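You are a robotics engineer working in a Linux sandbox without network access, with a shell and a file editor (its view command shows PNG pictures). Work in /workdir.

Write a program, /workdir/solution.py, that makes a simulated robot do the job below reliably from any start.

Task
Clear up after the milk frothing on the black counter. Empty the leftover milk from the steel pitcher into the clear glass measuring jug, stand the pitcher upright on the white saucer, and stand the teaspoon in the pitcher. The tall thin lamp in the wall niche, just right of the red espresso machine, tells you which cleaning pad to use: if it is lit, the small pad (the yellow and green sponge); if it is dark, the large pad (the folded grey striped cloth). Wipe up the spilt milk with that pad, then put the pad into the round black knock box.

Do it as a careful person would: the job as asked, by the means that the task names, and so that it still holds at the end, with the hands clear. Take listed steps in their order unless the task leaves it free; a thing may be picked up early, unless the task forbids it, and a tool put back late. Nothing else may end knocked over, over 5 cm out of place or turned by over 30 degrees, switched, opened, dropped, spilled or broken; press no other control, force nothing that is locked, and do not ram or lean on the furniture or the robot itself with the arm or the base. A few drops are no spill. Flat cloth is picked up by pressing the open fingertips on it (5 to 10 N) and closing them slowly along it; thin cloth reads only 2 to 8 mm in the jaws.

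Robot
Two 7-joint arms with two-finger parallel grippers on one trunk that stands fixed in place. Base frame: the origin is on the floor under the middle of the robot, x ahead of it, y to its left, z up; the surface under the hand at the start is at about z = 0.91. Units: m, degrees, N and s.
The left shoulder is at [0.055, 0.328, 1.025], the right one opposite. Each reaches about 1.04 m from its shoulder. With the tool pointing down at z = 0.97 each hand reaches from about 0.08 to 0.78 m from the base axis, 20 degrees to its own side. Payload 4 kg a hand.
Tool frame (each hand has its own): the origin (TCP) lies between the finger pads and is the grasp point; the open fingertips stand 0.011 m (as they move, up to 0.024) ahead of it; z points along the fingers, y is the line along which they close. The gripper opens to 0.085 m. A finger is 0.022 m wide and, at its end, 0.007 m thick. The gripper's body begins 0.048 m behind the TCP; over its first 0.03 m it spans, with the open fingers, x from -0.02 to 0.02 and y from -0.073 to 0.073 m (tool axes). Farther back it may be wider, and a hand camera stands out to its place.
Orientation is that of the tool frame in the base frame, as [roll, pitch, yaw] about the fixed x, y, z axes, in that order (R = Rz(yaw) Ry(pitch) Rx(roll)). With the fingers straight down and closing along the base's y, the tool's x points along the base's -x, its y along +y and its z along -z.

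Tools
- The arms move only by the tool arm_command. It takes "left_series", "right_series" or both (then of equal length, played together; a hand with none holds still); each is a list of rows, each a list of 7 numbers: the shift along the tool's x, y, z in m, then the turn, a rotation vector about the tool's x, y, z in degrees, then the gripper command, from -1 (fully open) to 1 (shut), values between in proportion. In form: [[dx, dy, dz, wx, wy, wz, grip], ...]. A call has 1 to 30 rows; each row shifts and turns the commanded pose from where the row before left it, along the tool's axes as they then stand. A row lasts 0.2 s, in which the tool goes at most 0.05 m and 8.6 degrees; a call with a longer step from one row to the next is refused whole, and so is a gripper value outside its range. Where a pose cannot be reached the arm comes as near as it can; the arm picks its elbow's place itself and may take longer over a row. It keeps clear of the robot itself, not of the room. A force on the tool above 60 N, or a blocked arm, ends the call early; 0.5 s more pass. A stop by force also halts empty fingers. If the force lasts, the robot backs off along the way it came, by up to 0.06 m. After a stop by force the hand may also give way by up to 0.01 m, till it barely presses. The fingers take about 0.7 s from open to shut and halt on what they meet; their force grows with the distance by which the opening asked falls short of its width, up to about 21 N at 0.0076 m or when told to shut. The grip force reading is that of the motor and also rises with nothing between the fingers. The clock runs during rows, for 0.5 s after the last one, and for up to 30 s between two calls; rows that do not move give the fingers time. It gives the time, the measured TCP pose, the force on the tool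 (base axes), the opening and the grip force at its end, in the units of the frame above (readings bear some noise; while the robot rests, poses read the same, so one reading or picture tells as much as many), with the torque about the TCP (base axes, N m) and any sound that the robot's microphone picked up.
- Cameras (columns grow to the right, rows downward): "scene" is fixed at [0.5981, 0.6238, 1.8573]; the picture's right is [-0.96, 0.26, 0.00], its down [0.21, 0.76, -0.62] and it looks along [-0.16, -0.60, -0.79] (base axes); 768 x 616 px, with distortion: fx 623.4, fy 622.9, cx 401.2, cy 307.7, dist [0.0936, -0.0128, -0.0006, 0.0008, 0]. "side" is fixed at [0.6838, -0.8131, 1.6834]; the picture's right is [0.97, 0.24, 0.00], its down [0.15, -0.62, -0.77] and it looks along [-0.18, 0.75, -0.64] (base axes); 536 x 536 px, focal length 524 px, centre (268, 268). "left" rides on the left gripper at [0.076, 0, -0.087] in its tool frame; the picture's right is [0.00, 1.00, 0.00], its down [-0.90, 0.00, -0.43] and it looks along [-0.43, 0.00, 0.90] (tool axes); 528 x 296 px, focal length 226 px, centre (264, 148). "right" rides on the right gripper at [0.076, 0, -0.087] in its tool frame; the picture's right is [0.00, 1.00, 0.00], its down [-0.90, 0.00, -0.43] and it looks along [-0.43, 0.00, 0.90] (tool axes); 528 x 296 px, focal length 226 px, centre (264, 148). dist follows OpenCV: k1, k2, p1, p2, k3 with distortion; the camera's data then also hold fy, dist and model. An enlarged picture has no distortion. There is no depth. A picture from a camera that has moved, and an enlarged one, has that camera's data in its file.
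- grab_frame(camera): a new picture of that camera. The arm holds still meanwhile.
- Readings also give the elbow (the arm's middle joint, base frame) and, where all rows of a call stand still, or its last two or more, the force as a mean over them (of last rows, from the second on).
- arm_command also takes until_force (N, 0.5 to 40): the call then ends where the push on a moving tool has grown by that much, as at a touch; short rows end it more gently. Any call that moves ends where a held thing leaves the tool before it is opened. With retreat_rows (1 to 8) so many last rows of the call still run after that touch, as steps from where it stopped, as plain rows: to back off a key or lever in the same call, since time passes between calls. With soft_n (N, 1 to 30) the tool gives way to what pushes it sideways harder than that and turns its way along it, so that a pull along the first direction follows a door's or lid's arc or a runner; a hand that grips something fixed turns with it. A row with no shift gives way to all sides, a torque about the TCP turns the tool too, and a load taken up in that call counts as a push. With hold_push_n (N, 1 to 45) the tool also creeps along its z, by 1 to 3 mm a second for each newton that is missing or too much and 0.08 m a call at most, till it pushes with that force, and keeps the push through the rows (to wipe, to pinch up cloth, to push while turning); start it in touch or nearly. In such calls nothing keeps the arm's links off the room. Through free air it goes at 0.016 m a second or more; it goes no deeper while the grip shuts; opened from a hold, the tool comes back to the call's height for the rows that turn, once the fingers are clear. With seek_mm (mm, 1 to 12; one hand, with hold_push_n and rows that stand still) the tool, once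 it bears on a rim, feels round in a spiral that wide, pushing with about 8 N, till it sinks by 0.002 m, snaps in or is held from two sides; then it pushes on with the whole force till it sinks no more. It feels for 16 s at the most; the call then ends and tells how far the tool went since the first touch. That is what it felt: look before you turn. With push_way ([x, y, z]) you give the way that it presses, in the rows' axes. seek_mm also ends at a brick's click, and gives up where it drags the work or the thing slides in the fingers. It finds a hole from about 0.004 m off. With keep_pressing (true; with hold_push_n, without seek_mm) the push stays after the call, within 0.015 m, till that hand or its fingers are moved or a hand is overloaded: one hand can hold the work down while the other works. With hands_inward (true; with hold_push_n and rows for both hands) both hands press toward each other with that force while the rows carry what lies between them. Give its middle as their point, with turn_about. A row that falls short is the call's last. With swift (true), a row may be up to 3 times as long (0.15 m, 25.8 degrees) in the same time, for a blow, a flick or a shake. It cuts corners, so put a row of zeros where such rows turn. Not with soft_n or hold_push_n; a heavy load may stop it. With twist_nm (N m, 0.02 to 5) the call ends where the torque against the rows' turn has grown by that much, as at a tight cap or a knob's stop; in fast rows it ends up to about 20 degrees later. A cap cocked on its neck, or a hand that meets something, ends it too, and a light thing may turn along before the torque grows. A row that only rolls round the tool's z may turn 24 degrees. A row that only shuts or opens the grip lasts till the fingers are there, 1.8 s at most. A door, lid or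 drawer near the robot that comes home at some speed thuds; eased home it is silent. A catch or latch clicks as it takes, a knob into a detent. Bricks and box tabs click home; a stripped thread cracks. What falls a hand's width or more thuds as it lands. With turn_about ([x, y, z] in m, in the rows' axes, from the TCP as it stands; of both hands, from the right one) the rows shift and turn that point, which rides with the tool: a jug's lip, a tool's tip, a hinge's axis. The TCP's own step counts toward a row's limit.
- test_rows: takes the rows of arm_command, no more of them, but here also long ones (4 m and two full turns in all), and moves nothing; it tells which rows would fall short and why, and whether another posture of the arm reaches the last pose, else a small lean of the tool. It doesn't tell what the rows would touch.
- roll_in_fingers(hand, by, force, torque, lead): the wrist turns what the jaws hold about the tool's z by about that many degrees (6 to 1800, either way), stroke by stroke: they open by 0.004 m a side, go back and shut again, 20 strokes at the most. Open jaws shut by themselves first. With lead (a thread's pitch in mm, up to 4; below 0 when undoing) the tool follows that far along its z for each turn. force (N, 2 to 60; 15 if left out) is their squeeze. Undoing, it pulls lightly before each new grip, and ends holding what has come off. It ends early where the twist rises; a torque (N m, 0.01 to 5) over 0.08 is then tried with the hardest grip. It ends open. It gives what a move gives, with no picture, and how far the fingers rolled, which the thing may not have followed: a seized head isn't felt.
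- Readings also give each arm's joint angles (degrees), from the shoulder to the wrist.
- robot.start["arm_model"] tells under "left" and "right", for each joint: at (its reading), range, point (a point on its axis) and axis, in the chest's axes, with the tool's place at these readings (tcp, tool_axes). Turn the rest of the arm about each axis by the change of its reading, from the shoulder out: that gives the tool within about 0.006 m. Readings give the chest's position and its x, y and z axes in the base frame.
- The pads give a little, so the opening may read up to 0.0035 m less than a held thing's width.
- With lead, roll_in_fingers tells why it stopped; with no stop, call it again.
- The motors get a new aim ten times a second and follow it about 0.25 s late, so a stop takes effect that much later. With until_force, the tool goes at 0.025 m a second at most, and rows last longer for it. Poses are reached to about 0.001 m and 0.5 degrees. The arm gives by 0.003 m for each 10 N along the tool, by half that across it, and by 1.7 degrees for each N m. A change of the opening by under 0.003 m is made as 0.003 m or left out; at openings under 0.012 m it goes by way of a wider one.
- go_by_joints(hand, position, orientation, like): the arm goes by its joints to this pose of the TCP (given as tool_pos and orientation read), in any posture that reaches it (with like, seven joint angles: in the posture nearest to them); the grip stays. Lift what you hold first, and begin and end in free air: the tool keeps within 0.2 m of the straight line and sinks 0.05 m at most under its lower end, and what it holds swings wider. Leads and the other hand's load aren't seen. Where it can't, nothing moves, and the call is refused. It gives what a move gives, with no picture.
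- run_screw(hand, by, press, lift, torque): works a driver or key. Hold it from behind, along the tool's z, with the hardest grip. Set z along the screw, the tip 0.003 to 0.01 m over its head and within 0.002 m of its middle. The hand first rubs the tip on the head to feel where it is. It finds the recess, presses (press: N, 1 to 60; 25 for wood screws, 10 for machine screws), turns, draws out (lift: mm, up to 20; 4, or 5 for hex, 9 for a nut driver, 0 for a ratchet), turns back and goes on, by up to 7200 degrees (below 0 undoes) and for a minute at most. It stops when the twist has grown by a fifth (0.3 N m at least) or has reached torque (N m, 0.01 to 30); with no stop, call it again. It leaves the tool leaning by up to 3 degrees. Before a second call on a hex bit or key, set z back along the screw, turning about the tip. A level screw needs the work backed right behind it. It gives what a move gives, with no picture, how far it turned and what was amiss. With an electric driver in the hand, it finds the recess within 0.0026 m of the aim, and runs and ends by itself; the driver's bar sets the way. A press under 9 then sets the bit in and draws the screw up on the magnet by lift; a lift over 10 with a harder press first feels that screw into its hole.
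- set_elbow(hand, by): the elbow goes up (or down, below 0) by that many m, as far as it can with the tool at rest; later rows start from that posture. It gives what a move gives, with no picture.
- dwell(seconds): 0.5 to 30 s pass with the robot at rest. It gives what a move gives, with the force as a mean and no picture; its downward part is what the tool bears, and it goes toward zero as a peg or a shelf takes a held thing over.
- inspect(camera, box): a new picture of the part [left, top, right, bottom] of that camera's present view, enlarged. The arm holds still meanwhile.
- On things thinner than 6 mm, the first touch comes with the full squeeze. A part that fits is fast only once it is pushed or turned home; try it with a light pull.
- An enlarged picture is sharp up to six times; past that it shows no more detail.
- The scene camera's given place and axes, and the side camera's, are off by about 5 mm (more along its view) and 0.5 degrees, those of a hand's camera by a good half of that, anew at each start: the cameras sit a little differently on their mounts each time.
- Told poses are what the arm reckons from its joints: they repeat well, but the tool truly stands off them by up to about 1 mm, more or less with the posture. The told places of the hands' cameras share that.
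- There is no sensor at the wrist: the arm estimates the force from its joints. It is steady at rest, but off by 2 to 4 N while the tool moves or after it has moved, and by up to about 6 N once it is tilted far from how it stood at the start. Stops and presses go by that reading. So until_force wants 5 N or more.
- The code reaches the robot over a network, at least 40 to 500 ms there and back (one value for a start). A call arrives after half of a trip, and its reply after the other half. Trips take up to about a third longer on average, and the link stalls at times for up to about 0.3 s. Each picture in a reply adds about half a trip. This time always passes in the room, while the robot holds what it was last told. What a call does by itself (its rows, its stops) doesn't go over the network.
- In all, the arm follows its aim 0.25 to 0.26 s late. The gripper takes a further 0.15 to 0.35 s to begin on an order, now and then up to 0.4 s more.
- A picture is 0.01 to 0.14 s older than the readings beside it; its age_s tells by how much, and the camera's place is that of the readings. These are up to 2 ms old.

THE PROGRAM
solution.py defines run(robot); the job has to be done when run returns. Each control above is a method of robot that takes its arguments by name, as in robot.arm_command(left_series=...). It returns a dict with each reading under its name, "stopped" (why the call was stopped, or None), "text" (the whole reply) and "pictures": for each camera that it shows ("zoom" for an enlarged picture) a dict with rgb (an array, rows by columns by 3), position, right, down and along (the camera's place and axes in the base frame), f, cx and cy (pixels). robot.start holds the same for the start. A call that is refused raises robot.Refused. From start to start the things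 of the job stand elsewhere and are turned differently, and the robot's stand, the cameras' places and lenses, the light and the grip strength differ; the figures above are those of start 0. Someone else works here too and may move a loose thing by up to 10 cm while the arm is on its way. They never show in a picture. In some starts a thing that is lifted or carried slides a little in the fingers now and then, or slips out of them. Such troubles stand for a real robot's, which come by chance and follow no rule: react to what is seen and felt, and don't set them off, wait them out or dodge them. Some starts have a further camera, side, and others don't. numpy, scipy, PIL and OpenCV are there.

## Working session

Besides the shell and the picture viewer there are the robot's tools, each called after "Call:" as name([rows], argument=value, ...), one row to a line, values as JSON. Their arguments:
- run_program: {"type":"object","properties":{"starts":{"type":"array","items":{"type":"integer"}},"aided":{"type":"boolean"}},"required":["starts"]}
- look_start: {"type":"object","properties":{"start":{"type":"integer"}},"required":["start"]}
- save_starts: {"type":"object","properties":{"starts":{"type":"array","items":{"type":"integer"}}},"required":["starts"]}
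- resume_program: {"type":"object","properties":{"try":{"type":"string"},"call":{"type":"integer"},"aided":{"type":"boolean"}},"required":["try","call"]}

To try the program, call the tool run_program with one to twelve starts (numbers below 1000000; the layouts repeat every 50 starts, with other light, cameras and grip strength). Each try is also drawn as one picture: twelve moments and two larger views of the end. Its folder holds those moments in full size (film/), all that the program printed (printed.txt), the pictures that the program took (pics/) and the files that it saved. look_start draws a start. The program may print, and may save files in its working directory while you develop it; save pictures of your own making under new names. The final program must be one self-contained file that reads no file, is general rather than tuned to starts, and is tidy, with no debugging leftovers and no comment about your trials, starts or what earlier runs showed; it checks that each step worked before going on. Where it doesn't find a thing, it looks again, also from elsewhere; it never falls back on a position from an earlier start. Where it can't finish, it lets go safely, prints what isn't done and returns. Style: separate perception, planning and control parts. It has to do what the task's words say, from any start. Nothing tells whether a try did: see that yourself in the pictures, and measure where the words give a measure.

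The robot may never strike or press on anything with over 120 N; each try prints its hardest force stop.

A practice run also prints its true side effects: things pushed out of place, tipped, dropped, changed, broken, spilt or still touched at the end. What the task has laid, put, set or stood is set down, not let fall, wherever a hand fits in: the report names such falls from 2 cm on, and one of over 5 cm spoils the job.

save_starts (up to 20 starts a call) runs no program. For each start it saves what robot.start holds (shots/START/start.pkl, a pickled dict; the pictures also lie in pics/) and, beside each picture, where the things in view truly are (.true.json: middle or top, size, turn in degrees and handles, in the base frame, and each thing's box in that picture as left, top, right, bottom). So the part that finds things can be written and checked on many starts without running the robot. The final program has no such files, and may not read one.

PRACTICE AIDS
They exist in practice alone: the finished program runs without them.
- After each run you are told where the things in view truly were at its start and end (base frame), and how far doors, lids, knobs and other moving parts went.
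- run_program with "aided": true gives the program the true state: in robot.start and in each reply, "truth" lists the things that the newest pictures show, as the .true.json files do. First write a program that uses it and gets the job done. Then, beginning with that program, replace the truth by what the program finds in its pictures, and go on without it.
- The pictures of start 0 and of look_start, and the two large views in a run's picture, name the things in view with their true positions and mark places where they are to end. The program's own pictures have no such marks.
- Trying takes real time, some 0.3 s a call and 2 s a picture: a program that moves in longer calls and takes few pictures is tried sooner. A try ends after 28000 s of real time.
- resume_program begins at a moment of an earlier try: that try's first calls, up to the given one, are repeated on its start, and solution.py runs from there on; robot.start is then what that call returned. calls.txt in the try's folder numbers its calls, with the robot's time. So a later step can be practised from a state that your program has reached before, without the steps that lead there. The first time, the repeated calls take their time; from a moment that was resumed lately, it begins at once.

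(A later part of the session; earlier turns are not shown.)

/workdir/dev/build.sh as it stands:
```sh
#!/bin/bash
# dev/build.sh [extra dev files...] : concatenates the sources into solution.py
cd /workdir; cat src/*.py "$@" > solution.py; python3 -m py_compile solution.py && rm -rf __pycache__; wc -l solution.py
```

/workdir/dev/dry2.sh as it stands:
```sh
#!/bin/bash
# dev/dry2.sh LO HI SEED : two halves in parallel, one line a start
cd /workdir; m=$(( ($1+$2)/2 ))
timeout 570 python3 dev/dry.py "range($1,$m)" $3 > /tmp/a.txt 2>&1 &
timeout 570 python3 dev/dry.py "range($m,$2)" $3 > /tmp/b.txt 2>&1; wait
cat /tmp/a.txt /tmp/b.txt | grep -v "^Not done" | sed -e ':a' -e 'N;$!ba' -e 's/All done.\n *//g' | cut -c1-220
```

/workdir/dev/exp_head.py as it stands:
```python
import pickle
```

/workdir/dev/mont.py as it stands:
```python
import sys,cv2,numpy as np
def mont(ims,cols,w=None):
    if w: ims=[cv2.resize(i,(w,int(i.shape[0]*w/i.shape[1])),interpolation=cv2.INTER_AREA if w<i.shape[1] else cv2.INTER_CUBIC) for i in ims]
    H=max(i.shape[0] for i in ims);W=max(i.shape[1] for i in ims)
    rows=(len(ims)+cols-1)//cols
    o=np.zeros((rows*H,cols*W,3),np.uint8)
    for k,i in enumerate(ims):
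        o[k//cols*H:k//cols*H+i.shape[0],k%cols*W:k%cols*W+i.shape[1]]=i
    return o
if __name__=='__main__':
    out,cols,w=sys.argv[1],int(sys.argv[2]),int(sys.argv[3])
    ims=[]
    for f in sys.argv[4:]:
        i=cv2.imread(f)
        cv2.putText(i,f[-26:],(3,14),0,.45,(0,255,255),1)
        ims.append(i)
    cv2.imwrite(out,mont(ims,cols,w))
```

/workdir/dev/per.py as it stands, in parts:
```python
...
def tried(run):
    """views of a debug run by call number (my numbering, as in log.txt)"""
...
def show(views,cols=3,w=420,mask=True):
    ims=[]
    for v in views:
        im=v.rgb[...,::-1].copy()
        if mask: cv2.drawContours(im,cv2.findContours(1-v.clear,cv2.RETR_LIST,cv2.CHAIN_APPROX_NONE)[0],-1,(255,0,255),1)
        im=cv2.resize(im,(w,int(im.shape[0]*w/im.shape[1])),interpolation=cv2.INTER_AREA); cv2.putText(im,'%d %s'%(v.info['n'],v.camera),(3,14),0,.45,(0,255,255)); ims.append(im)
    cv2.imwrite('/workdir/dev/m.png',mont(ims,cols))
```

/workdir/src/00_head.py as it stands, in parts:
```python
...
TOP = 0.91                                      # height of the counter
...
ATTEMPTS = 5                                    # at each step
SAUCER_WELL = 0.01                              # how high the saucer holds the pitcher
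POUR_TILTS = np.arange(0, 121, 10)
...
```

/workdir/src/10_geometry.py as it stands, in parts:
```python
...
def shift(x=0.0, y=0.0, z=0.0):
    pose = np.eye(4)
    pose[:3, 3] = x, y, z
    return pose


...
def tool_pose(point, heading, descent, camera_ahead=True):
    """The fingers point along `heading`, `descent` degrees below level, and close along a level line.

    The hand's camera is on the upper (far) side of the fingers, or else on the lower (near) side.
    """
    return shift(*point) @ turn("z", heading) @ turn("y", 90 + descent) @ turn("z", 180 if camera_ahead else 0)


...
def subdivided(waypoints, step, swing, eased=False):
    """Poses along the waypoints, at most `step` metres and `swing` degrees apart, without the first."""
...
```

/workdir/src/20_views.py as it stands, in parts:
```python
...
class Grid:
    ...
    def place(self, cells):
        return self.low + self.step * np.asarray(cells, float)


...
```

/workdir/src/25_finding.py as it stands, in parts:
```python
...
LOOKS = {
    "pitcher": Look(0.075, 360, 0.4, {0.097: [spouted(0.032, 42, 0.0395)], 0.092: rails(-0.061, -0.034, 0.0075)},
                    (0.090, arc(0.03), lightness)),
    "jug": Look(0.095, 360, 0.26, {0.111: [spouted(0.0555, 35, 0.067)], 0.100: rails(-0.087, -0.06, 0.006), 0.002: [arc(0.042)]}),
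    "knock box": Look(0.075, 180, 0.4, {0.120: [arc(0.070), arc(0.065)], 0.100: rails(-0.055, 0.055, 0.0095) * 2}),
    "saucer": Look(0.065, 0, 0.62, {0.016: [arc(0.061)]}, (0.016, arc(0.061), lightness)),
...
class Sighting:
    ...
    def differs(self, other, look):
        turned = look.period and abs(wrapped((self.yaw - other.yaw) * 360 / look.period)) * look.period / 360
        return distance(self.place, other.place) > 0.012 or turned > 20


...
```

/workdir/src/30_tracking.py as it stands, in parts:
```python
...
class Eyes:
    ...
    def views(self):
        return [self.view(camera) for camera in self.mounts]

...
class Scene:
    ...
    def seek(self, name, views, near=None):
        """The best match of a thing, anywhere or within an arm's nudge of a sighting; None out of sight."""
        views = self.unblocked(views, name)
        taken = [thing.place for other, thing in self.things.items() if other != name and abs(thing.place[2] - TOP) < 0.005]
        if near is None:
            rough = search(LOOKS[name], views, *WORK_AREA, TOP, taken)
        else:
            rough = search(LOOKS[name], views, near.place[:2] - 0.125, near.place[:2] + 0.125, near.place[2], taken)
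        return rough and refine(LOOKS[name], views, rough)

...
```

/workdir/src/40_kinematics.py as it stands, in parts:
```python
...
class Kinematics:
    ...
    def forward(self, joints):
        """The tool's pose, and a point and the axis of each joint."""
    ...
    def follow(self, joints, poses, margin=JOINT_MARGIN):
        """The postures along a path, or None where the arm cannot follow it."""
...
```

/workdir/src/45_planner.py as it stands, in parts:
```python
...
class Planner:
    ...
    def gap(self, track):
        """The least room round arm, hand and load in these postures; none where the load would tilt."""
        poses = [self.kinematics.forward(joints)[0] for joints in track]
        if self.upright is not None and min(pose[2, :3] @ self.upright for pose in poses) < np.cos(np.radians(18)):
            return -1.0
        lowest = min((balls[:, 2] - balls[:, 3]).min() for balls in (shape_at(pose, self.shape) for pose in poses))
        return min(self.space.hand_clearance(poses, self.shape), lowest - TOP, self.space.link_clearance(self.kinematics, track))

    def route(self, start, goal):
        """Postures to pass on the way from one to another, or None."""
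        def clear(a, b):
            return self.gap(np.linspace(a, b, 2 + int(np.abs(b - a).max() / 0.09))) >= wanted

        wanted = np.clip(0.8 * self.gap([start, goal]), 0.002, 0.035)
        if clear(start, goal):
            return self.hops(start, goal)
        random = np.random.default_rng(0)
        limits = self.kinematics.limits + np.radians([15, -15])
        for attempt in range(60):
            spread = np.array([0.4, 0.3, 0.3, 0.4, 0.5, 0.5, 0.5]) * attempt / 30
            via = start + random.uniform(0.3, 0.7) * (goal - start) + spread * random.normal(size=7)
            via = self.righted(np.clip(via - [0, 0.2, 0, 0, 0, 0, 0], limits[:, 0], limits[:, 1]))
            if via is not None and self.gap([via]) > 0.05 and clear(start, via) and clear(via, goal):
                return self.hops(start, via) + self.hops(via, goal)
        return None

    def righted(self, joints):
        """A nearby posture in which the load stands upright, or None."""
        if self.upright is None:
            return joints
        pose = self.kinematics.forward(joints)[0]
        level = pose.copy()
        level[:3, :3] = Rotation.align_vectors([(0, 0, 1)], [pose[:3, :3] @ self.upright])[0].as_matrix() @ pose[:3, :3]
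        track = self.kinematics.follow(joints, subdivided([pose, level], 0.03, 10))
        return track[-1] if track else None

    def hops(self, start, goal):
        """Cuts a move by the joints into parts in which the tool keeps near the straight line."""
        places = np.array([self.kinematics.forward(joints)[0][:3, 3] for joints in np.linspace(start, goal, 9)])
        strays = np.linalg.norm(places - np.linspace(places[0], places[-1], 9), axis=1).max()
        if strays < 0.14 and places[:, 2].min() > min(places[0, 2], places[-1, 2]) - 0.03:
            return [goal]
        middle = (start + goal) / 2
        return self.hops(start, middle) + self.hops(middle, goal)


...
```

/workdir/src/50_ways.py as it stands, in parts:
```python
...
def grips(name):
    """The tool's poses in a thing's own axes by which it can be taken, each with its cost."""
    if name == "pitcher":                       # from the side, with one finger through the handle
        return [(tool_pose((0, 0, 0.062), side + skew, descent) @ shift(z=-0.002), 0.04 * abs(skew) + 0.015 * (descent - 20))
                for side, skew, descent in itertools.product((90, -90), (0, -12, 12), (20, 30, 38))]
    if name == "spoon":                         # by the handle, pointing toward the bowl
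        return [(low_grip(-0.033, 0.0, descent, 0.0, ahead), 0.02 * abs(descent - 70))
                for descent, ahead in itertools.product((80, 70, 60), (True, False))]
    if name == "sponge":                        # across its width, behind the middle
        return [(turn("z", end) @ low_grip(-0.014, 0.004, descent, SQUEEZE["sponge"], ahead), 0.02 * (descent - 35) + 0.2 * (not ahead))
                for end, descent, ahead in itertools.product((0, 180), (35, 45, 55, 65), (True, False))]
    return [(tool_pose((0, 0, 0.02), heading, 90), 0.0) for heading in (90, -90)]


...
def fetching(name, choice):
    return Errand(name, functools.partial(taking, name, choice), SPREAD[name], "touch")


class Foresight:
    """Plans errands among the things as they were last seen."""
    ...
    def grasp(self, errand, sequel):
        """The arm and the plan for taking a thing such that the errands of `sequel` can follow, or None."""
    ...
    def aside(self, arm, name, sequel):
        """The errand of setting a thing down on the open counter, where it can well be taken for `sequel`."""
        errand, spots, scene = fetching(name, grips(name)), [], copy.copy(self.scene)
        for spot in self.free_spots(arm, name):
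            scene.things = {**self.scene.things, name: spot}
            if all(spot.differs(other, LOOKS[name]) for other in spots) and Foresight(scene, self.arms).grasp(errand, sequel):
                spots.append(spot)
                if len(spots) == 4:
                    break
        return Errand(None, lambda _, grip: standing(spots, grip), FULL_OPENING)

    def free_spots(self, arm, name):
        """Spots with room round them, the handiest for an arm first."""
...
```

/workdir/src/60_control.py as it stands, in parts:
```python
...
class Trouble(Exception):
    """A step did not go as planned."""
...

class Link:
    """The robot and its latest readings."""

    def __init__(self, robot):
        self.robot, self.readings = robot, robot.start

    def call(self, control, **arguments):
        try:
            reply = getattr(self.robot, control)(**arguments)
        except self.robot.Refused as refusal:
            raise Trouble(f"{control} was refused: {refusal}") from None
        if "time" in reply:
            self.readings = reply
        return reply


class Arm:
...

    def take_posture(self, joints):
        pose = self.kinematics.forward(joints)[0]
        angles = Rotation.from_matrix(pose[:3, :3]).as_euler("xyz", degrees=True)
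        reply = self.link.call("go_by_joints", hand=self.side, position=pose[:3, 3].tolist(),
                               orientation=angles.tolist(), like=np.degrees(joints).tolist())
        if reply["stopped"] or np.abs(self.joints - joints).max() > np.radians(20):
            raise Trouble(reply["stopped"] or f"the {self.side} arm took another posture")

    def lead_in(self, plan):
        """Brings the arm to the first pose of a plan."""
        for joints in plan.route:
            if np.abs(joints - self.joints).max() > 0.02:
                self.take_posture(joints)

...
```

View /workdir/dev/m.png

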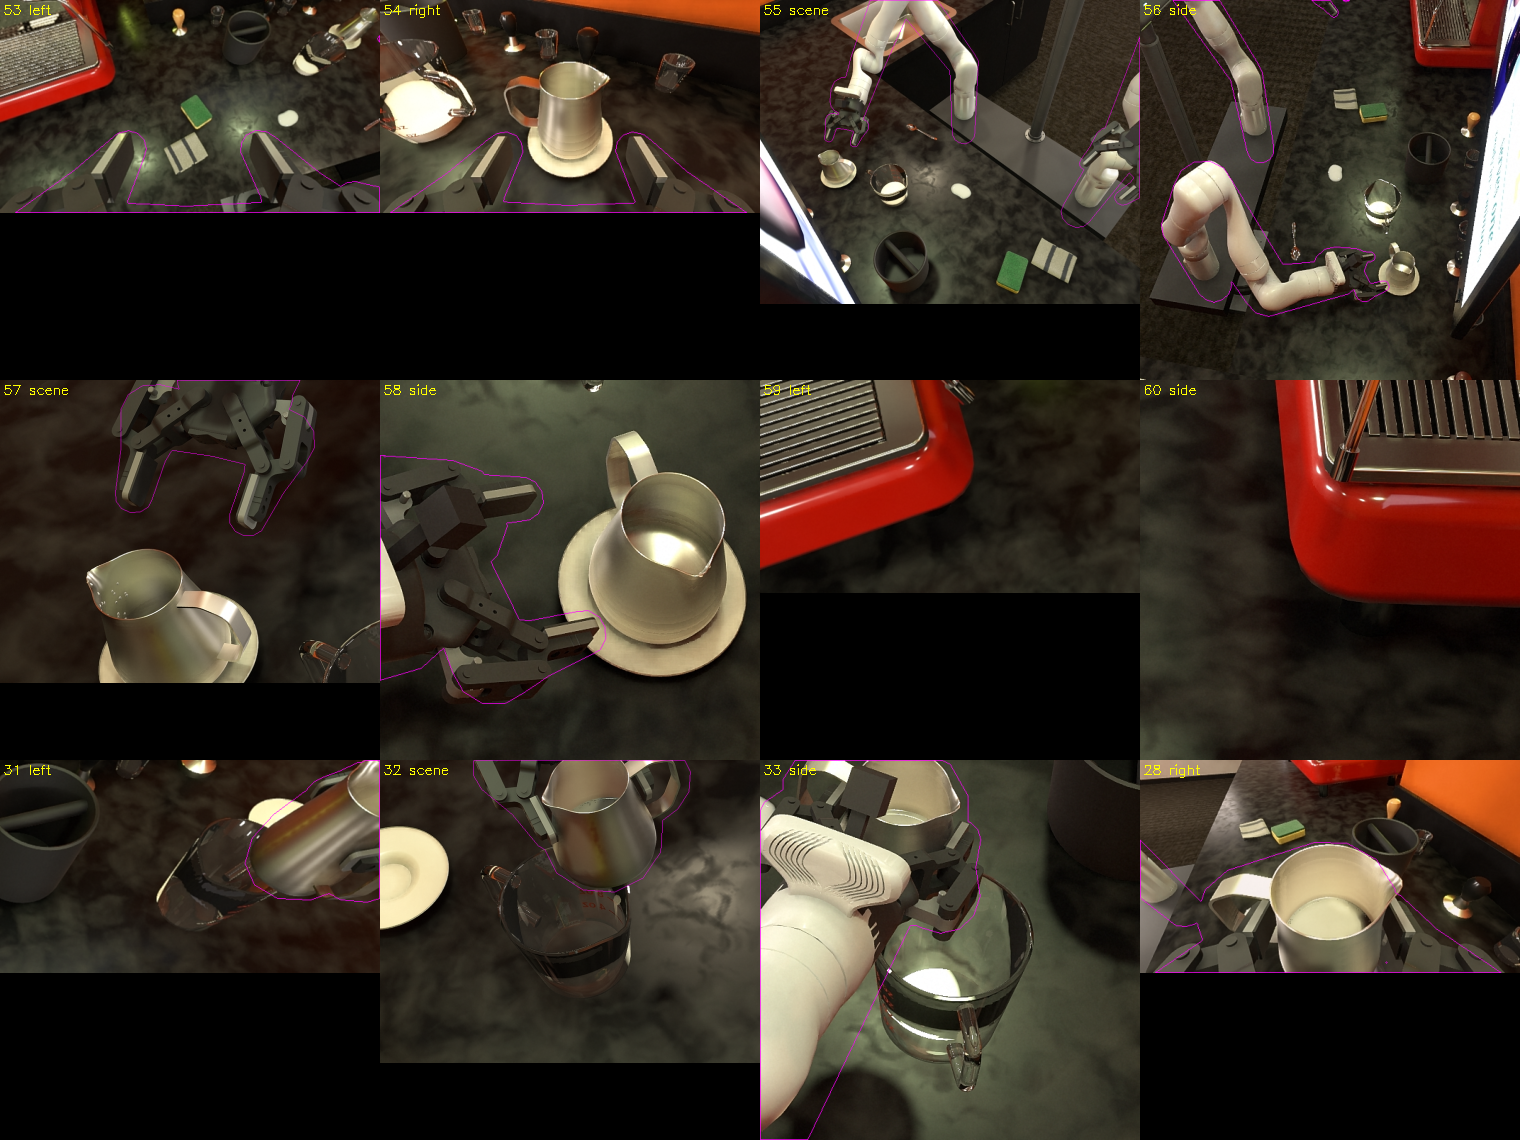

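```bash
cd /workdir; python3 - <<'EOF'
p='/workdir/src/30_tracking.py'; s=open(p).read()
s=s.replace('''        taken = [thing.place for other, thing in self.things.items() if other != name and abs(thing.place[2] - TOP) < 0.005]
''','''        taken = [thing.place for other, thing in self.things.items() if other != name and {name, other} != {"pitcher", "saucer"}]
''')
open(p,'w').write(s)

p='/workdir/src/45_planner.py'; s=open(p).read()
i=s.index('    def route('); j=s.index('    def hops(')
s=s[:i]+'''    def route(self, start, goal):
        """Postures to pass on the way from one to another, or None."""
        wanted = np.clip(0.8 * self.gap([start, goal]), 0.002, 0.035)
        for detour in self.detours(start, goal):
            if all(via is not None and self.gap([via]) > wanted for via in detour):
                legs = list(zip([start] + detour, detour + [goal]))
                if all(self.gap(np.linspace(a, b, 2 + int(np.abs(b - a).max() / 0.09))) >= wanted for a, b in legs):
                    return [hop for leg in legs for hop in self.hops(*leg)]
        return None

    def detours(self, start, goal):
        """Lists of postures that a route might pass, the plainest first."""
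        yield []
        level = min(self.kinematics.forward(joints)[0][2, 3] for joints in (start, goal))
        for shares, rise in itertools.product(((0.5,), (0.2, 0.5, 0.8)), (0.04, 0.1, 0.18)):
            yield [self.raised(start + share * (goal - start), level + rise) for share in shares]
        random = np.random.default_rng(0)
        limits = self.kinematics.limits + np.radians([15, -15])
        for spread in np.linspace(0.1, 0.8, 50):
            via = start + random.uniform(0.3, 0.7) * (goal - start) + spread * random.normal(size=7) * (0.8, 0.6, 0.6, 0.8, 1, 1, 1)
            yield [self.raised(np.clip(via, limits[:, 0], limits[:, 1]), level + 0.1)]

    def raised(self, joints, height):
        """A nearby posture with the tool at that height or more, over the counter, and the load upright; or None."""
        pose = self.kinematics.forward(joints)[0]
        goal = pose.copy()
        goal[[0, 2], 3] = np.maximum(goal[[0, 2], 3], (0.3, height))
        if self.upright is not None:
            goal[:3, :3] = Rotation.align_vectors([(0, 0, 1)], [pose[:3, :3] @ self.upright])[0].as_matrix() @ pose[:3, :3]
        track = self.kinematics.follow(joints, subdivided([pose, goal], 0.04, 10))
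        return track[-1] if track else None

'''+s[j:]
open(p,'w').write(s)

p='/workdir/src/60_control.py'; s=open(p).read()
s=s.replace('''class Link:''','''class Refusal(Trouble):
    """The robot did not take a call."""


class Link:''').replace('raise Trouble(f"{control} was refused','raise Refusal(f"{control} was refused')
i=s.index('    def take_posture'); j=s.index('    def lead_in')
s=s[:i]+'''    def take_posture(self, joints, splits=3):
        """Goes by the joints, in shorter hops where the robot will not make a long one."""
        pose = self.kinematics.forward(joints)[0]
        angles = Rotation.from_matrix(pose[:3, :3]).as_euler("xyz", degrees=True)
        try:
            reply = self.link.call("go_by_joints", hand=self.side, position=pose[:3, 3].tolist(),
                                   orientation=angles.tolist(), like=np.degrees(joints).tolist())
        except Refusal:
            if not splits:
                raise
            self.take_posture((self.joints + joints) / 2, splits - 1)
            self.take_posture(joints, splits - 1)
            return
        if reply["stopped"] or np.abs(self.joints - joints).max() > np.radians(25):
            raise Trouble(reply["stopped"] or f"the {self.side} arm took another posture")

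'''+s[j:]
open(p,'w').write(s)

p='/workdir/src/50_ways.py'; s=open(p).read()
s=s.replace('''[(tool_pose((0, 0, 0.062), side + skew, descent) @ shift(z=-0.002), 0.04 * abs(skew) + 0.015 * (descent - 20))
                for side, skew, descent in itertools.product((90, -90), (0, -12, 12), (20, 30, 38))]''','''[(tool_pose((0, 0, 0.066), side + skew, descent) @ shift(z=0.005), 0.05 * abs(skew) + 0.03 * (descent - 14))
                for side, skew, descent in itertools.product((90, -90), (0, -8, 8), (14, 22, 30))]''')
s=s.replace('''        errand, spots, scene = fetching(name, grips(name)), [], copy.copy(self.scene)
        for spot in self.free_spots(arm, name):
            scene.things = {**self.scene.things, name: spot}
            if all(spot.differs(other, LOOKS[name]) for other in spots) and Foresight(scene, self.arms).grasp(errand, sequel):
                spots.append(spot)
                if len(spots) == 4:
                    break
''','''        def handy(spot):
            scene = copy.copy(self.scene)
            scene.things = {**scene.things, name: spot}
            return Foresight(scene, self.arms).grasp(fetching(name, grips(name)[:1] + grips(name)[9:10]), sequel)

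        spots = self.free_spots(arm, name)
        if sequel:
            spots = list(itertools.islice(filter(handy, spots), 4))
''')
s=s.replace('grips(name)[:1] + grips(name)[9:10]','[entry for entry in grips(name) if entry[1] < 0.3]')
open(p,'w').write(s)
p='/workdir/src/00_head.py'; s=open(p).read()
s=s.replace('SAUCER_WELL = 0.01 ','SAUCER_WELL = 0.013')
open(p,'w').write(s)
EOF
dev/dry2.sh 0 40 0
```

```text
0 0: cpu 7 sim 188 r1.8/1[0.9] r0.8/2 r0.5/1 r0.6/4 r0.7/2 l0.7/1[0.2] l0.3/1 l1.5/2[0.4]
1 0: cpu 7 sim 169 l1.9/3[0.4] l1.0/1 l0.4/1 l0.5/2 l0.9/2[0.1] l0.8/1[0.4] l0.3/1 l1.0/2[0.4]
2 0: cpu 9 sim 196 r0.5/1 r0.7/5 r0.3/1 r0.7/4 r0.6/2 l0.6/1[0.2] l0.6/1 l1.1/2[0.4]
3 0: cpu 16 sim 178 r0.9/3 r0.4/2 r0.3/2 r1.1/2 r0.7/2 l1.4/1[0.6] l0.3/1 l1.3/2[0.6]
4 0: cpu 6 sim 178 r1.0/2 r0.5/1 r0.5/4 r0.5/2 r0.7/2 l0.9/1[0.2] l0.4/1 l1.5/2[0.9]
5 0: cpu 21 sim 170 r0.7/2 r0.5/2 r0.5/1 r0.6/2[0.2] r0.4/2 r0.8/1[0.4] r0.6/1 r2.6/2[0.8]
6 0: cpu 8 sim 177 r0.9/4[0.2] r0.5/2 r0.5/2 r0.4/2 r0.7/2 l0.7/1[0.2] l0.5/1 l1.0/2[0.4]
7 0: cpu 15 sim 179 r2.0/1[0.9] r0.9/2 r0.4/1 r0.4/4 r0.7/2 l1.3/1[0.6] l0.5/1 l2.9/1[0.8]
8 0: cpu 29 sim 204 r0.3/1 r0.2/1 r1.0/3 r0.6/1 r0.5/1 r1.1/2[0.2] r0.9/2 l0.9/1[0.4] l0.5/1 l1.2/2[0.4]
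9 0: cpu 21 sim 206 r0.3/1 r0.2/1 r0.8/3 r0.6/1 r0.3/1 r0.8/3 r0.6/2 l0.5/1 l0.3/1 l1.5/2[0.3]
10 0: cpu 15 sim 221 r0.9/4 r0.5/5 r0.6/2 r0.8/4[0.2] r0.1/1 r0.7/1[0.2] r0.9/2 l1.4/1[0.4] l0.4/1 l1.2/2[0.5]
11 0: cpu 8 sim 181 r0.5/4 r0.6/1 r0.4/2 r0.5/3 r0.7/2 l1.1/2[0.2] l0.6/4 l1.0/2[0.4]
12 0: cpu 20 sim 182 r1.0/2[0.2] r1.0/2 r0.3/2 r2.2/2[0.2] r1.1/2 l1.0/1[0.4] l0.3/1 l1.1/2[0.4]
13 0: cpu 7 sim 180 r0.9/3 r0.5/2 r0.6/2 r0.7/3 r0.7/2 l0.6/1[0.2] l0.2/1 l1.4/2[0.4]
14 0: cpu 13 sim 202 r0.7/1[0.2] r0.4/2 r0.4/2 r0.7/3 r0.1/1 r0.8/1[0.2] r1.0/2 l1.3/1[0.4] l0.6/1 l2.0/2[1.0]
15 0: cpu 6 sim 188 r2.0/1[0.9] r0.6/1 r0.5/1 r0.9/2 r0.7/2 l0.8/1[0.2] l0.3/1 l1.5/1[0.4]
16 0: cpu 8 sim 169 r1.7/2[0.4] r1.0/1 r0.6/2 r0.5/3 r0.6/2 l0.6/1[0.2] l0.6/1 l1.2/2[0.4]
17 0: cpu 6 sim 177 l1.2/3[0.2] l0.5/1 l0.6/1 l0.6/2[0.2] l0.9/2 l1.1/1[0.6] l0.6/1 l1.4/2[0.5]
18 0: cpu 6 sim 189 r1.2/4 r0.5/1 r0.5/2 r0.9/4 r0.7/2 l0.5/1 l0.3/1 l0.9/4[0.3]
19 0: cpu 8 sim 188 r0.9/3 r0.5/1 r1.7/1 r0.6/2 r0.8/2 r1.0/1[0.4] r0.5/2 r1.2/2[0.7]
20 0: cpu 8 sim 198 r1.0/2 r0.9/5 r0.5/2 r0.8/2 r0.8/4 l1.3/1[0.6] l0.4/1 l1.2/2[0.5]
21 0: cpu 40 sim 209 r0.3/1 r0.2/1 r0.8/3 r0.6/1 r0.4/1 r0.6/3 r0.6/2 l0.6/1[0.2] l0.4/1 l1.4/2[0.4]
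22 0: cpu 12 sim 165 r0.6/4 r0.6/1 r0.3/1 r0.5/4 r0.8/2 l0.7/1[0.4] l0.3/1 l2.4/2[0.9]
23 0: cpu 17 sim 187 r0.5/1 r0.6/2 r0.5/1 r0.7/4 r0.7/2 l0.7/1 l1.2/2 l1.0/2[0.3]
24 0: cpu 23 sim 211 r0.3/1 r0.2/1 r0.8/2 r0.4/1 r0.6/1 r0.5/3 r0.7/2 l0.8/2 l0.6/2 l0.9/2[0.3]
25 0: cpu 21 sim 193 r0.4/1 r0.3/1 r0.8/3 r0.5/1 r0.6/1 r0.7/3 r0.7/2 l0.5/1 l0.3/1 l0.9/2[0.3]
26 0: cpu 11 sim 196 r0.6/2 r0.6/5 r0.5/1 r0.7/1[0.2] r0.7/2 l0.9/1[0.4] l0.4/1 l1.4/2[0.4]
27 0: cpu 6 sim 171 r0.9/4 r0.6/2 r0.6/2 r0.3/1 r0.6/2 l0.5/1 l0.4/1 l1.0/4[0.3]
28 0: cpu 7 sim 177 r0.5/1 r0.5/2 r0.4/2 r0.4/2 r0.6/2 l1.0/1[0.6] l0.4/1 l1.5/3[0.7]
29 0: cpu 9 sim 181 l1.0/2 l0.4/2 l0.5/3 r0.6/1 r0.7/2 l1.2/1[0.4] l0.4/1 l1.1/2[0.7]
30 0: cpu 6 sim 168 r0.6/2 r0.6/1 r0.5/2 r0.6/2[0.2] r0.5/2 l0.8/1 l0.4/1 l0.8/2[0.3]
31 0: cpu 19 sim 224 r0.3/1 r0.2/1 r1.3/3 r0.6/1 r0.5/1 r0.7/5 r0.7/2 l0.5/1 l0.4/2 l1.6/2[0.7]
32 0: cpu 7 sim 186 r0.8/2 r0.6/2 r0.6/5 r0.3/2 r0.7/2 l0.8/1 l0.4/1 l1.1/2[0.3]
33 0: cpu 8 sim 176 r1.0/4[0.2] r0.6/2 r0.6/2 r0.5/1 r0.8/2 l0.8/1[0.4] l0.3/1 l1.2/2[0.7]
34 0: cpu 8 sim 183 r2.3/4[0.6] r0.6/2 r0.5/2 r0.8/3[0.2] r0.4/2 l1.0/1[0.4] l0.5/1 l1.4/2[0.7]
35 0: cpu 8 sim 170 r1.7/3[0.5] r0.8/1 r0.4/2 r0.6/3 r0.7/2 l0.9/1[0.4] l0.3/1 l1.0/2[0.4]
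36 0: cpu 8 sim 186 r2.0/3[0.9] r0.5/2 r0.4/2 r0.7/2[0.2] r0.8/2 l0.9/1[0.6] l0.6/1 l1.2/2[0.6]
37 0: cpu 13 sim 190 r0.5/1 r0.6/5 r0.4/1 r0.9/2[0.2] r1.0/1 l0.8/2[0.2] l0.6/1 l1.3/3[0.4]
38 0: cpu 67 sim 216 r0.3/1 r0.3/1 r0.8/3 r0.5/2 r0.6/2 r0.8/3 r0.7/2 l0.5/1 l0.4/1 l0.8/2[0.3]
39 0: cpu 11 sim 185 l1.0/3 l0.6/2 l0.5/1 r0.6/1 r0.7/2 l0.5/1 l0.5/1 l0.8/2[0.3]
```

```bash
cd /workdir; dev/build.sh dev/debug.py
```

```text
1672 solution.py
```

Call:
run_program(starts=[4,11,13], aided=true)

```text
start 4: the program ran to its end; ended at 298 s after 216 calls; force stops 0; side effects: pitcher tipped; spilled 88 ml or g; sponge was laid on the spill, not wiped over it; something was spilt; picture: runs/019_start4/film.png
truly, at the start (base frame, m): milk pitcher middle [0.61, -0.021, 0.958], turned -82.0 degrees; measuring jug middle [0.796, -0.004, 0.966], turned 7.0 degrees; saucer middle [0.79, -0.36, 0.919], turned 102.0 degrees; teaspoon middle [0.399, -0.235, 0.917], turned -177.0 degrees; sponge middle [0.59, 0.218, 0.926]; knock box middle [0.757, 0.281, 0.97], turned -77.0 degrees
truly, at the end (base frame, m): milk pitcher middle [0.605, 0.045, 0.941], turned -90.0 degrees; measuring jug middle [0.796, -0.004, 0.966], turned 7.0 degrees; saucer middle [0.79, -0.36, 0.919], turned 102.0 degrees; teaspoon middle [0.399, -0.235, 0.917], turned -177.0 degrees; sponge middle [0.59, 0.218, 0.926]; knock box middle [0.757, 0.281, 0.97], turned -77.0 degrees; bar cloth middle [0.479, 0.431, 0.913], its own corners [[0.427, 0.475, 0.911], [0.425, 0.469, 0.913], [0.426, 0.468, 0.914], [0.429, 0.472, 0.917]], 28% lying open; right steam arm middle [0.764, 0.583, 1.205], turned to 0.0 degrees (shut 0.0, open 100.0)
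truly, parts that move: right steam arm turns from 0 (shut) to 100 (open) degrees: 0 at the start, 0 to 0 on the way, 0 at the end; right steam knob turns from 0 (shut) to 120 (open) degrees: -0 at the start, -0 to -0 on the way, -0 at the end
empty_pitcher: stopped in row 7 (right hand): the held thing left the tool; the commanded pose is now the measured one
empty_pitcher: the pitcher is not to be seen
empty_pitcher: the pitcher is not to be seen
empty_pitcher: the pitcher is not to be seen
empty_pitcher: the pitcher is not to be seen
Not done: empty the pitcher into the jug; stand the pitcher on the saucer; stand the teaspoon in the pitcher; wipe up the spilt milk; put the pad into the knock box

start 11: the program ran to its end; ended at 230 s after 149 calls; force stops 0; side effects: none; picture: runs/019_start11/film.png
truly, at the start (base frame, m): milk pitcher middle [0.541, -0.506, 0.958], turned -27.0 degrees; measuring jug middle [0.625, -0.151, 0.966], turned 106.0 degrees; saucer middle [0.697, -0.337, 0.919], turned 170.0 degrees; teaspoon middle [0.368, -0.269, 0.917], turned -75.0 degrees; sponge middle [0.547, 0.314, 0.926]; knock box middle [0.75, 0.082, 0.97], turned -180.0 degrees; bar cloth middle [0.429, 0.381, 0.913], its own corners [[0.377, 0.425, 0.911], [0.375, 0.419, 0.913], [0.376, 0.418, 0.914], [0.379, 0.422, 0.917]], 28% lying open; right steam arm middle [0.714, 0.533, 1.205], turned to 0.0 degrees (shut 0.0, open 100.0)
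truly, at the end (base frame, m): milk pitcher middle [0.69, -0.322, 0.972], turned -61.0 degrees; measuring jug middle [0.625, -0.151, 0.966], turned 106.0 degrees; saucer middle [0.697, -0.337, 0.919], turned 170.0 degrees; teaspoon middle [0.707, -0.325, 0.993], turned -118.0 degrees; sponge middle [0.778, 0.084, 0.963]; knock box middle [0.75, 0.082, 0.97], turned -180.0 degrees; right steam arm middle [0.714, 0.533, 1.205], turned to 0.0 degrees (shut 0.0, open 100.0); bar cloth middle [0.429, 0.381, 0.913], its own corners [[0.377, 0.425, 0.911], [0.375, 0.419, 0.913], [0.376, 0.418, 0.914], [0.379, 0.422, 0.917]], 28% lying open; wall television button middle [0.757, -0.599, 1.431], slid to -0.0 (shut 0.0, open 0.002)
truly, parts that move: right steam arm turns from 0 (shut) to 100 (open) degrees: 0 at the start, 0 to 0 on the way, 0 at the end; right steam knob turns from 0 (shut) to 120 (open) degrees: -0 at the start, -0 to -0 on the way, -0 at the end; wall television button slides from 0 (shut) to 2 (open) mm: -0 at the start, -0 to -0 on the way, -0 at the end
All done.

start 13: the program ran to its end; ended at 233 s after 153 calls; force stops 0; side effects: none; picture: runs/019_start13/film.png
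truly, at the start (base frame, m): milk pitcher middle [0.412, -0.282, 0.958], turned -151.0 degrees; measuring jug middle [0.728, 0.064, 0.966], turned 128.0 degrees; saucer middle [0.605, -0.241, 0.919], turned 57.0 degrees; teaspoon middle [0.502, -0.022, 0.917], turned 84.0 degrees; sponge middle [0.484, 0.259, 0.926]; knock box middle [0.646, 0.301, 0.97], turned 113.0 degrees
truly, at the end (base frame, m): milk pitcher middle [0.621, -0.237, 0.972], turned -167.0 degrees; measuring jug middle [0.728, 0.064, 0.966], turned 128.0 degrees; saucer middle [0.605, -0.241, 0.919], turned 57.0 degrees; teaspoon middle [0.617, -0.252, 0.993], turned 143.0 degrees; sponge middle [0.656, 0.277, 0.963]; knock box middle [0.646, 0.301, 0.97], turned 113.0 degrees; wall television button middle [0.757, -0.499, 1.431], slid to -0.0 (shut 0.0, open 0.002); right steam knob middle [0.661, 0.688, 1.346], turned to -0.0 degrees (shut 0.0, open 120.0); right steam arm middle [0.714, 0.633, 1.205], turned to 0.0 degrees (shut 0.0, open 100.0); bar cloth middle [0.429, 0.481, 0.913], its own corners [[0.377, 0.525, 0.911], [0.375, 0.519, 0.913], [0.376, 0.518, 0.914], [0.379, 0.522, 0.917]], 28% lying open
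truly, parts that move: right steam arm turns from 0 (shut) to 100 (open) degrees: 0 at the start, 0 to 0 on the way, 0 at the end; right steam knob turns from 0 (shut) to 120 (open) degrees: -0 at the start, -0 to -0 on the way, -0 at the end; wall television button slides from 0 (shut) to 2 (open) mm: -0 at the start, -0 to -0 on the way, -0 at the end
All done.
```

```bash
cd /workdir
cut -c1-220 runs/019_start4/log.txt | sed -n 15,34p; echo; cut -c1-200 runs/019_start11/log.txt | sed -n '/STEP stand_spoon/,$p'
```

```text
  SURVEY cloth 0.481 0.431 104 s0.70 err -1 0 0
STEP empty_pitcher #14
  PLAN right cost 1.02/0.00 hd 8 dsc 14 cam 1.0 [ 0.617 -0.036  0.975] [ 53  33   0 134 -48 -67  10]
TROUBLE go_by_joints was refused: it found no way there; nothing moved
#16 30/77 go_ r   [0.6292, -0.4121, 1.3004] F [-2.5, 2.0, 3.2] o 0.0851 0.0 [-5, 0, -4, 0, -3, 1, 3]  
TROUBLE go_by_joints was refused: it found no way there; nothing moved
#18 32/83 go_ r   [0.6472, -0.4304, 1.2618] F [0.1, 1.6, 5.2] o 0.0851 0.1 [-10, 0, -11, 0, 0, 0, 0]  
TROUBLE go_by_joints was refused: it found no way there; nothing moved
#20 34/86 go_ r   [0.6313, -0.4315, 1.2553] F [0.1, 1.3, 4.5] o 0.0851 0.1 [-2, 0, -2, 0, 0, 0, 0]  
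#21 36/90 go_ r   [0.5982, -0.4205, 1.2676] F [-0.1, 2.8, 3.0] o 0.0851 0.1 [-2, 0, -2, 0, 0, 0, 1]  
#22 37/94 go_ r   [0.5353, -0.0462, 0.9952] F [-1.6, 0.8, 4.4] o 0.0851 0.1 [0, 0, 0, 0, 0, 0, 0]  
  SIGHT #23-29 pitcher 0.613 -0.037 -82 s0.71 err 0 0 -0
#30 42/114 arm r 3  [0.5366, -0.0485, 0.9955] F [-2.4, 1.3, 5.1] o 0.0851 0.0   
#31 44/118 arm r 7  [0.6181, -0.0361, 0.9744] F [-3.5, 1.0, 4.1] o 0.0851 0.1   
#32 46/123 arm r 5  [0.6177, -0.0362, 0.9756] F [-2.8, 2.8, 6.9] o 0.0752 26.6   
  HOLD pitcher centre in own axes [-17.  -0.  48.] {'yaw': -81.0, 'tilt': 0, 'foot_top_z': [0.91, 1.007]}
#33 49/136 arm r 9  [0.6176, -0.0364, 1.0752] F [-3.1, 1.0, 2.7] o 0.0227 1.2  stopped in row 7 (right hand): the held thing left the tool; the commanded pose is now the measured one 
TROUBLE stopped in row 7 (right hand): the held thing left the tool; the commanded pose is now the measured one
#34 51/162 arm r 3  [0.6177, -0.0361, 1.0754] F [-2.0, 2.2, 4.4] o 0.0848 0.0   
#35 52/178 arm r 4  [0.6171, -0.0366, 1.1144] F [-3.4, 0.0, 3.7] o 0.0848 0.2   

STEP stand_spoon #59
  PLAN right cost 0.50/0.00 hd -75 dsc 70 cam -0.3 [ 0.36  -0.24   0.936] [ 37   6   0 106  19  77  62]
#60 99/346 go_ r   [0.4722, -0.7731, 1.268] F [-2.0, 2.7, 1.7] o 0.0851 0.0 [0, 0, 0, 0, 0, 0, 0]  
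#61 104/355 go_ r   [0.4829, -0.227, 1.0664] F [3.0, 2.4, 1.5] o 0.0851 0.0 [0, 0, 0, 0, 0, 0, 0]  
#62 108/365 go_ r   [0.3554, -0.226, 1.0339] F [-0.2, -1.1, -1.2] o 0.0851 0.1 [3, 0, 3, 0, 0, 0, 0]  
  SIGHT #63-69 spoon 0.368 -0.270 -75 s0.65 err -0 -1 -0
#70 113/386 arm r 3  [0.3571, -0.2282, 1.034] F [0.1, -3.1, -0.8] o 0.0851 0.0   
#71 115/389 arm r 3  [0.357, -0.2281, 1.034] F [0.1, -3.0, -0.8] o 0.0297 0.1   
#72 117/393 arm r 7  [0.3592, -0.2404, 0.9426] F [0.4, -1.2, -0.3] o 0.0297 0.1   
#73 119/396 arm r 7 {'until_force': 6.0} [0.3593, -0.2405, 0.936] F [1.3, -2.2, 0.1] o 0.03 0.6  stopped in row 5 (right hand): the force on the tool changed by as much as was asked; the commanded pos
#74 120/398 arm r 3  [0.3596, -0.2401, 0.9374] F [1.7, -0.6, -0.5] o 0.0297 0.2   
#75 122/402 arm r 5  [0.3596, -0.2401, 0.9373] F [1.8, -0.5, -0.4] o 0.0079 21.7   
  HOLD spoon centre in own axes [-1.  1.  7.] {'yaw': -75.0, 'tilt': 0, 'foot_top_z': [0.91, 0.924]}
#76 125/408 arm r 8  [0.3592, -0.2397, 1.0475] F [-1.2, -1.3, -1.5] o 0.0079 22.1   
  HOLD spoon centre in own axes [-1.  1.  7.] {'yaw': -75.0, 'tilt': 0, 'foot_top_z': [1.02, 1.035]}
  PLAN right cost 0.63/0.08 hd 60 dsc 36 cam 0.8 [ 0.696 -0.342  1.037] [-23  36   0  57 -54  82  88]
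#77 127/415 go_ r   [0.4964, -0.1912, 1.1475] F [1.0, 1.1, -1.0] o 0.0079 21.8 [1, 0, 2, 0, -1, 0, 1]  
#78 130/421 go_ r   [0.7024, -0.3307, 1.1668] F [1.1, 3.4, 1.2] o 0.0079 21.9 [-1, 0, -2, 0, 1, -1, 0]  
  SIGHT #79-84 pitcher 0.698 -0.339 -60 s0.54 err -0 -2 1
  HOLD spoon centre in own axes [-2.  0.  7.] {'yaw': -121.0, 'tilt': 74, 'foot_top_z': [1.064, 1.202]}
#85 134/442 arm r 4  [0.7018, -0.3325, 1.1481] F [0.5, 4.2, 0.7] o 0.0079 21.9   
#86 141/459 arm r 30 {'until_force': 6.0} [0.6969, -0.341, 1.0387] F [2.3, 3.4, 1.7] o 0.0079 21.8   
  HOLD spoon centre in own axes [-1.  1.  7.] {'yaw': -119.0, 'tilt': 74, 'foot_top_z': [0.935, 1.073]}
#87 143/463 arm r 5  [0.6969, -0.341, 1.0386] F [2.2, 3.5, 1.9] o 0.0248 0.1   
#88 145/466 arm r 6  [0.6723, -0.3844, 1.0945] F [1.3, 4.7, 1.0] o 0.0248 0.0   
#89 146/470 arm r 3  [0.6722, -0.3836, 1.0945] F [1.4, 4.5, 1.3] o 0.0848 0.1   
  PLAN right cost 0.28/0.00 hd 15 dsc 45 cam 0.7 [ 0.4  -0.37  1.33] [-37 -18   0  85 -34  83  47]
#90 150/475 go_ r   [0.4, -0.3696, 1.3303] F [1.0, 3.0, 2.3] o 0.0848 0.1 [4, 0, 2, 0, 1, -1, -1]  
  SIGHT #91-97 pitcher 0.698 -0.339 -61 s0.48 err 0 -2 0
STEP wipe_up #97
  PLAN left cost 0.92/0.40 hd 20 dsc 55 cam 0.6 [0.531 0.309 0.939] [ 17   3   0 117  36  36 -62]
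#102 162/513 go_ l   [0.5093, 0.301, 1.0312] F [0.9, -0.8, -0.3] o 0.0851 0.1 [-1, 0, -2, 0, 0, 0, 0]  
  SIGHT #103-109 sponge 0.548 0.315 19 s0.70 err 1 1 -0
#110 166/527 arm l 3  [0.5094, 0.3013, 1.0315] F [0.8, -1.8, 0.7] o 0.0851 0.0   
#111 168/532 arm l 7  [0.5306, 0.3079, 0.9381] F [0.3, -0.7, -0.3] o 0.0851 0.1   
#112 171/545 arm l 5  [0.5307, 0.3075, 0.9412] F [-1.4, -1.4, 5.3] o 0.034 10.6   
  HOLD sponge centre in own axes [ 1. -1. 16.] [[45, -32, 3], [45, 30, 4], [-39, 30, 5], [-39, -31, 5]]
#113 173/560 arm l 8  [0.531, 0.3105, 1.0463] F [0.1, -1.8, -2.3] o 0.0333 8.9   
  HOLD sponge centre in own axes [ 2. -1. 11.] [[46, -33, -1], [45, 31, -1], [-37, 30, 2], [-37, -33, 1]]
  PLAN left cost 0.30/0.00 hd -0 dsc 55 cam 0.6 [0.431 0.018 0.941] [ 58  13   0 108  42  47 -84]
#114 176/578 go_ l   [0.4301, 0.0171, 1.0212] F [1.1, -0.9, -0.9] o 0.0333 8.7 [-1, 0, -2, 0, 0, 0, 0]  
#115 178/586 arm l 6  [0.4312, 0.0178, 0.9529] F [0.0, -2.1, -0.5] o 0.0333 8.8   
#116 180/595 arm l 9 {'until_force': 6.0} [0.4313, 0.017, 0.9437] F [0.6, -1.7, 2.7] o 0.0337 9.8  stopped in row 6 (left hand): the force on the tool changed by as much as was asked; the commanded po
#117 186/627 arm l 29 {'hold_push_n': 6} [0.4288, 0.0182, 0.9401] F [-3.7, 0.4, 6.2] o 0.034 11.1   
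#118 189/638 arm l 10  [0.432, 0.0177, 1.079] F [-0.1, -0.7, -1.2] o 0.0333 8.6   
  HOLD sponge centre in own axes [ 3. -1. 10.] [[45, -33, -3], [47, 29, 22], [-37, 30, 1], [-38, -32, 1]]
STEP bin_pad #125
  PLAN left cost 1.49/0.67 hd 1 dsc 35 cam -0.8 [0.765 0.083 1.033] [  0  42 -60  71 -93 -60 -72]
#126 195/674 go_ l   [0.5175, -0.2684, 1.2252] F [1.8, -2.5, 0.2] o 0.0327 7.9 [0, 0, 1, 0, 1, 0, -1]  
TROUBLE go_by_joints was refused: it found no way there; nothing moved
#128 199/695 go_ l   [0.7066, -0.1327, 1.2704] F [1.2, -3.3, 0.1] o 0.0327 7.8 [1, -1, 2, 0, 0, 1, -1]  
#129 202/713 go_ l   [0.7658, 0.0841, 1.1438] F [1.2, -3.4, -0.1] o 0.0327 8.1 [1, -1, 2, 0, -1, 1, 0]  
  SIGHT #130-135 knock box 0.750 0.081 90 s0.70 err -0 -1 0
  HOLD sponge centre in own axes [ 2. -1. 10.] [[33, 31, -5], [34, -34, -4], [36, -32, 25], [35, 29, 24]]
#136 206/741 arm l 4  [0.7648, 0.0827, 1.1215] F [1.0, -2.7, 0.1] o 0.0327 8.0   
#137 212/767 arm l 25 {'until_force': 6.0} [0.7653, 0.0831, 1.0338] F [1.2, -2.8, 0.0] o 0.0327 7.7   
  HOLD sponge centre in own axes [ 2. -1. 10.] [[33, 31, -5], [34, -34, -5], [36, -32, 25], [35, 29, 25]]
#138 214/775 arm l 5  [0.7653, 0.0831, 1.0338] F [1.3, -2.8, 0.1] o 0.07 0.0   
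#139 216/781 arm l 8  [0.7653, 0.0823, 1.1437] F [0.5, -2.3, -2.0] o 0.07 0.1   
#140 218/783 arm l 3  [0.7654, 0.0824, 1.1437] F [1.1, -2.4, -1.7] o 0.0851 0.1   
  PLAN left cost 0.58/0.00 hd -15 dsc 45 cam 0.7 [0.4  0.37 1.33] [-37 -18   0  85 -34  83  47]
#141 224/792 go_ l   [0.6152, 0.3792, 1.2432] F [3.2, -2.7, -1.2] o 0.0851 0.1 [-3, 0, -3, 0, 0, -1, 0]  
#142 228/798 go_ l   [0.3996, 0.3702, 1.3301] F [1.8, -3.8, -0.5] o 0.0851 0.1 [2, 0, 1, 0, 1, 0, 0]  
  SIGHT #143-149 knock box 0.750 0.082 90 s0.72 err 0 -0 0
END
```

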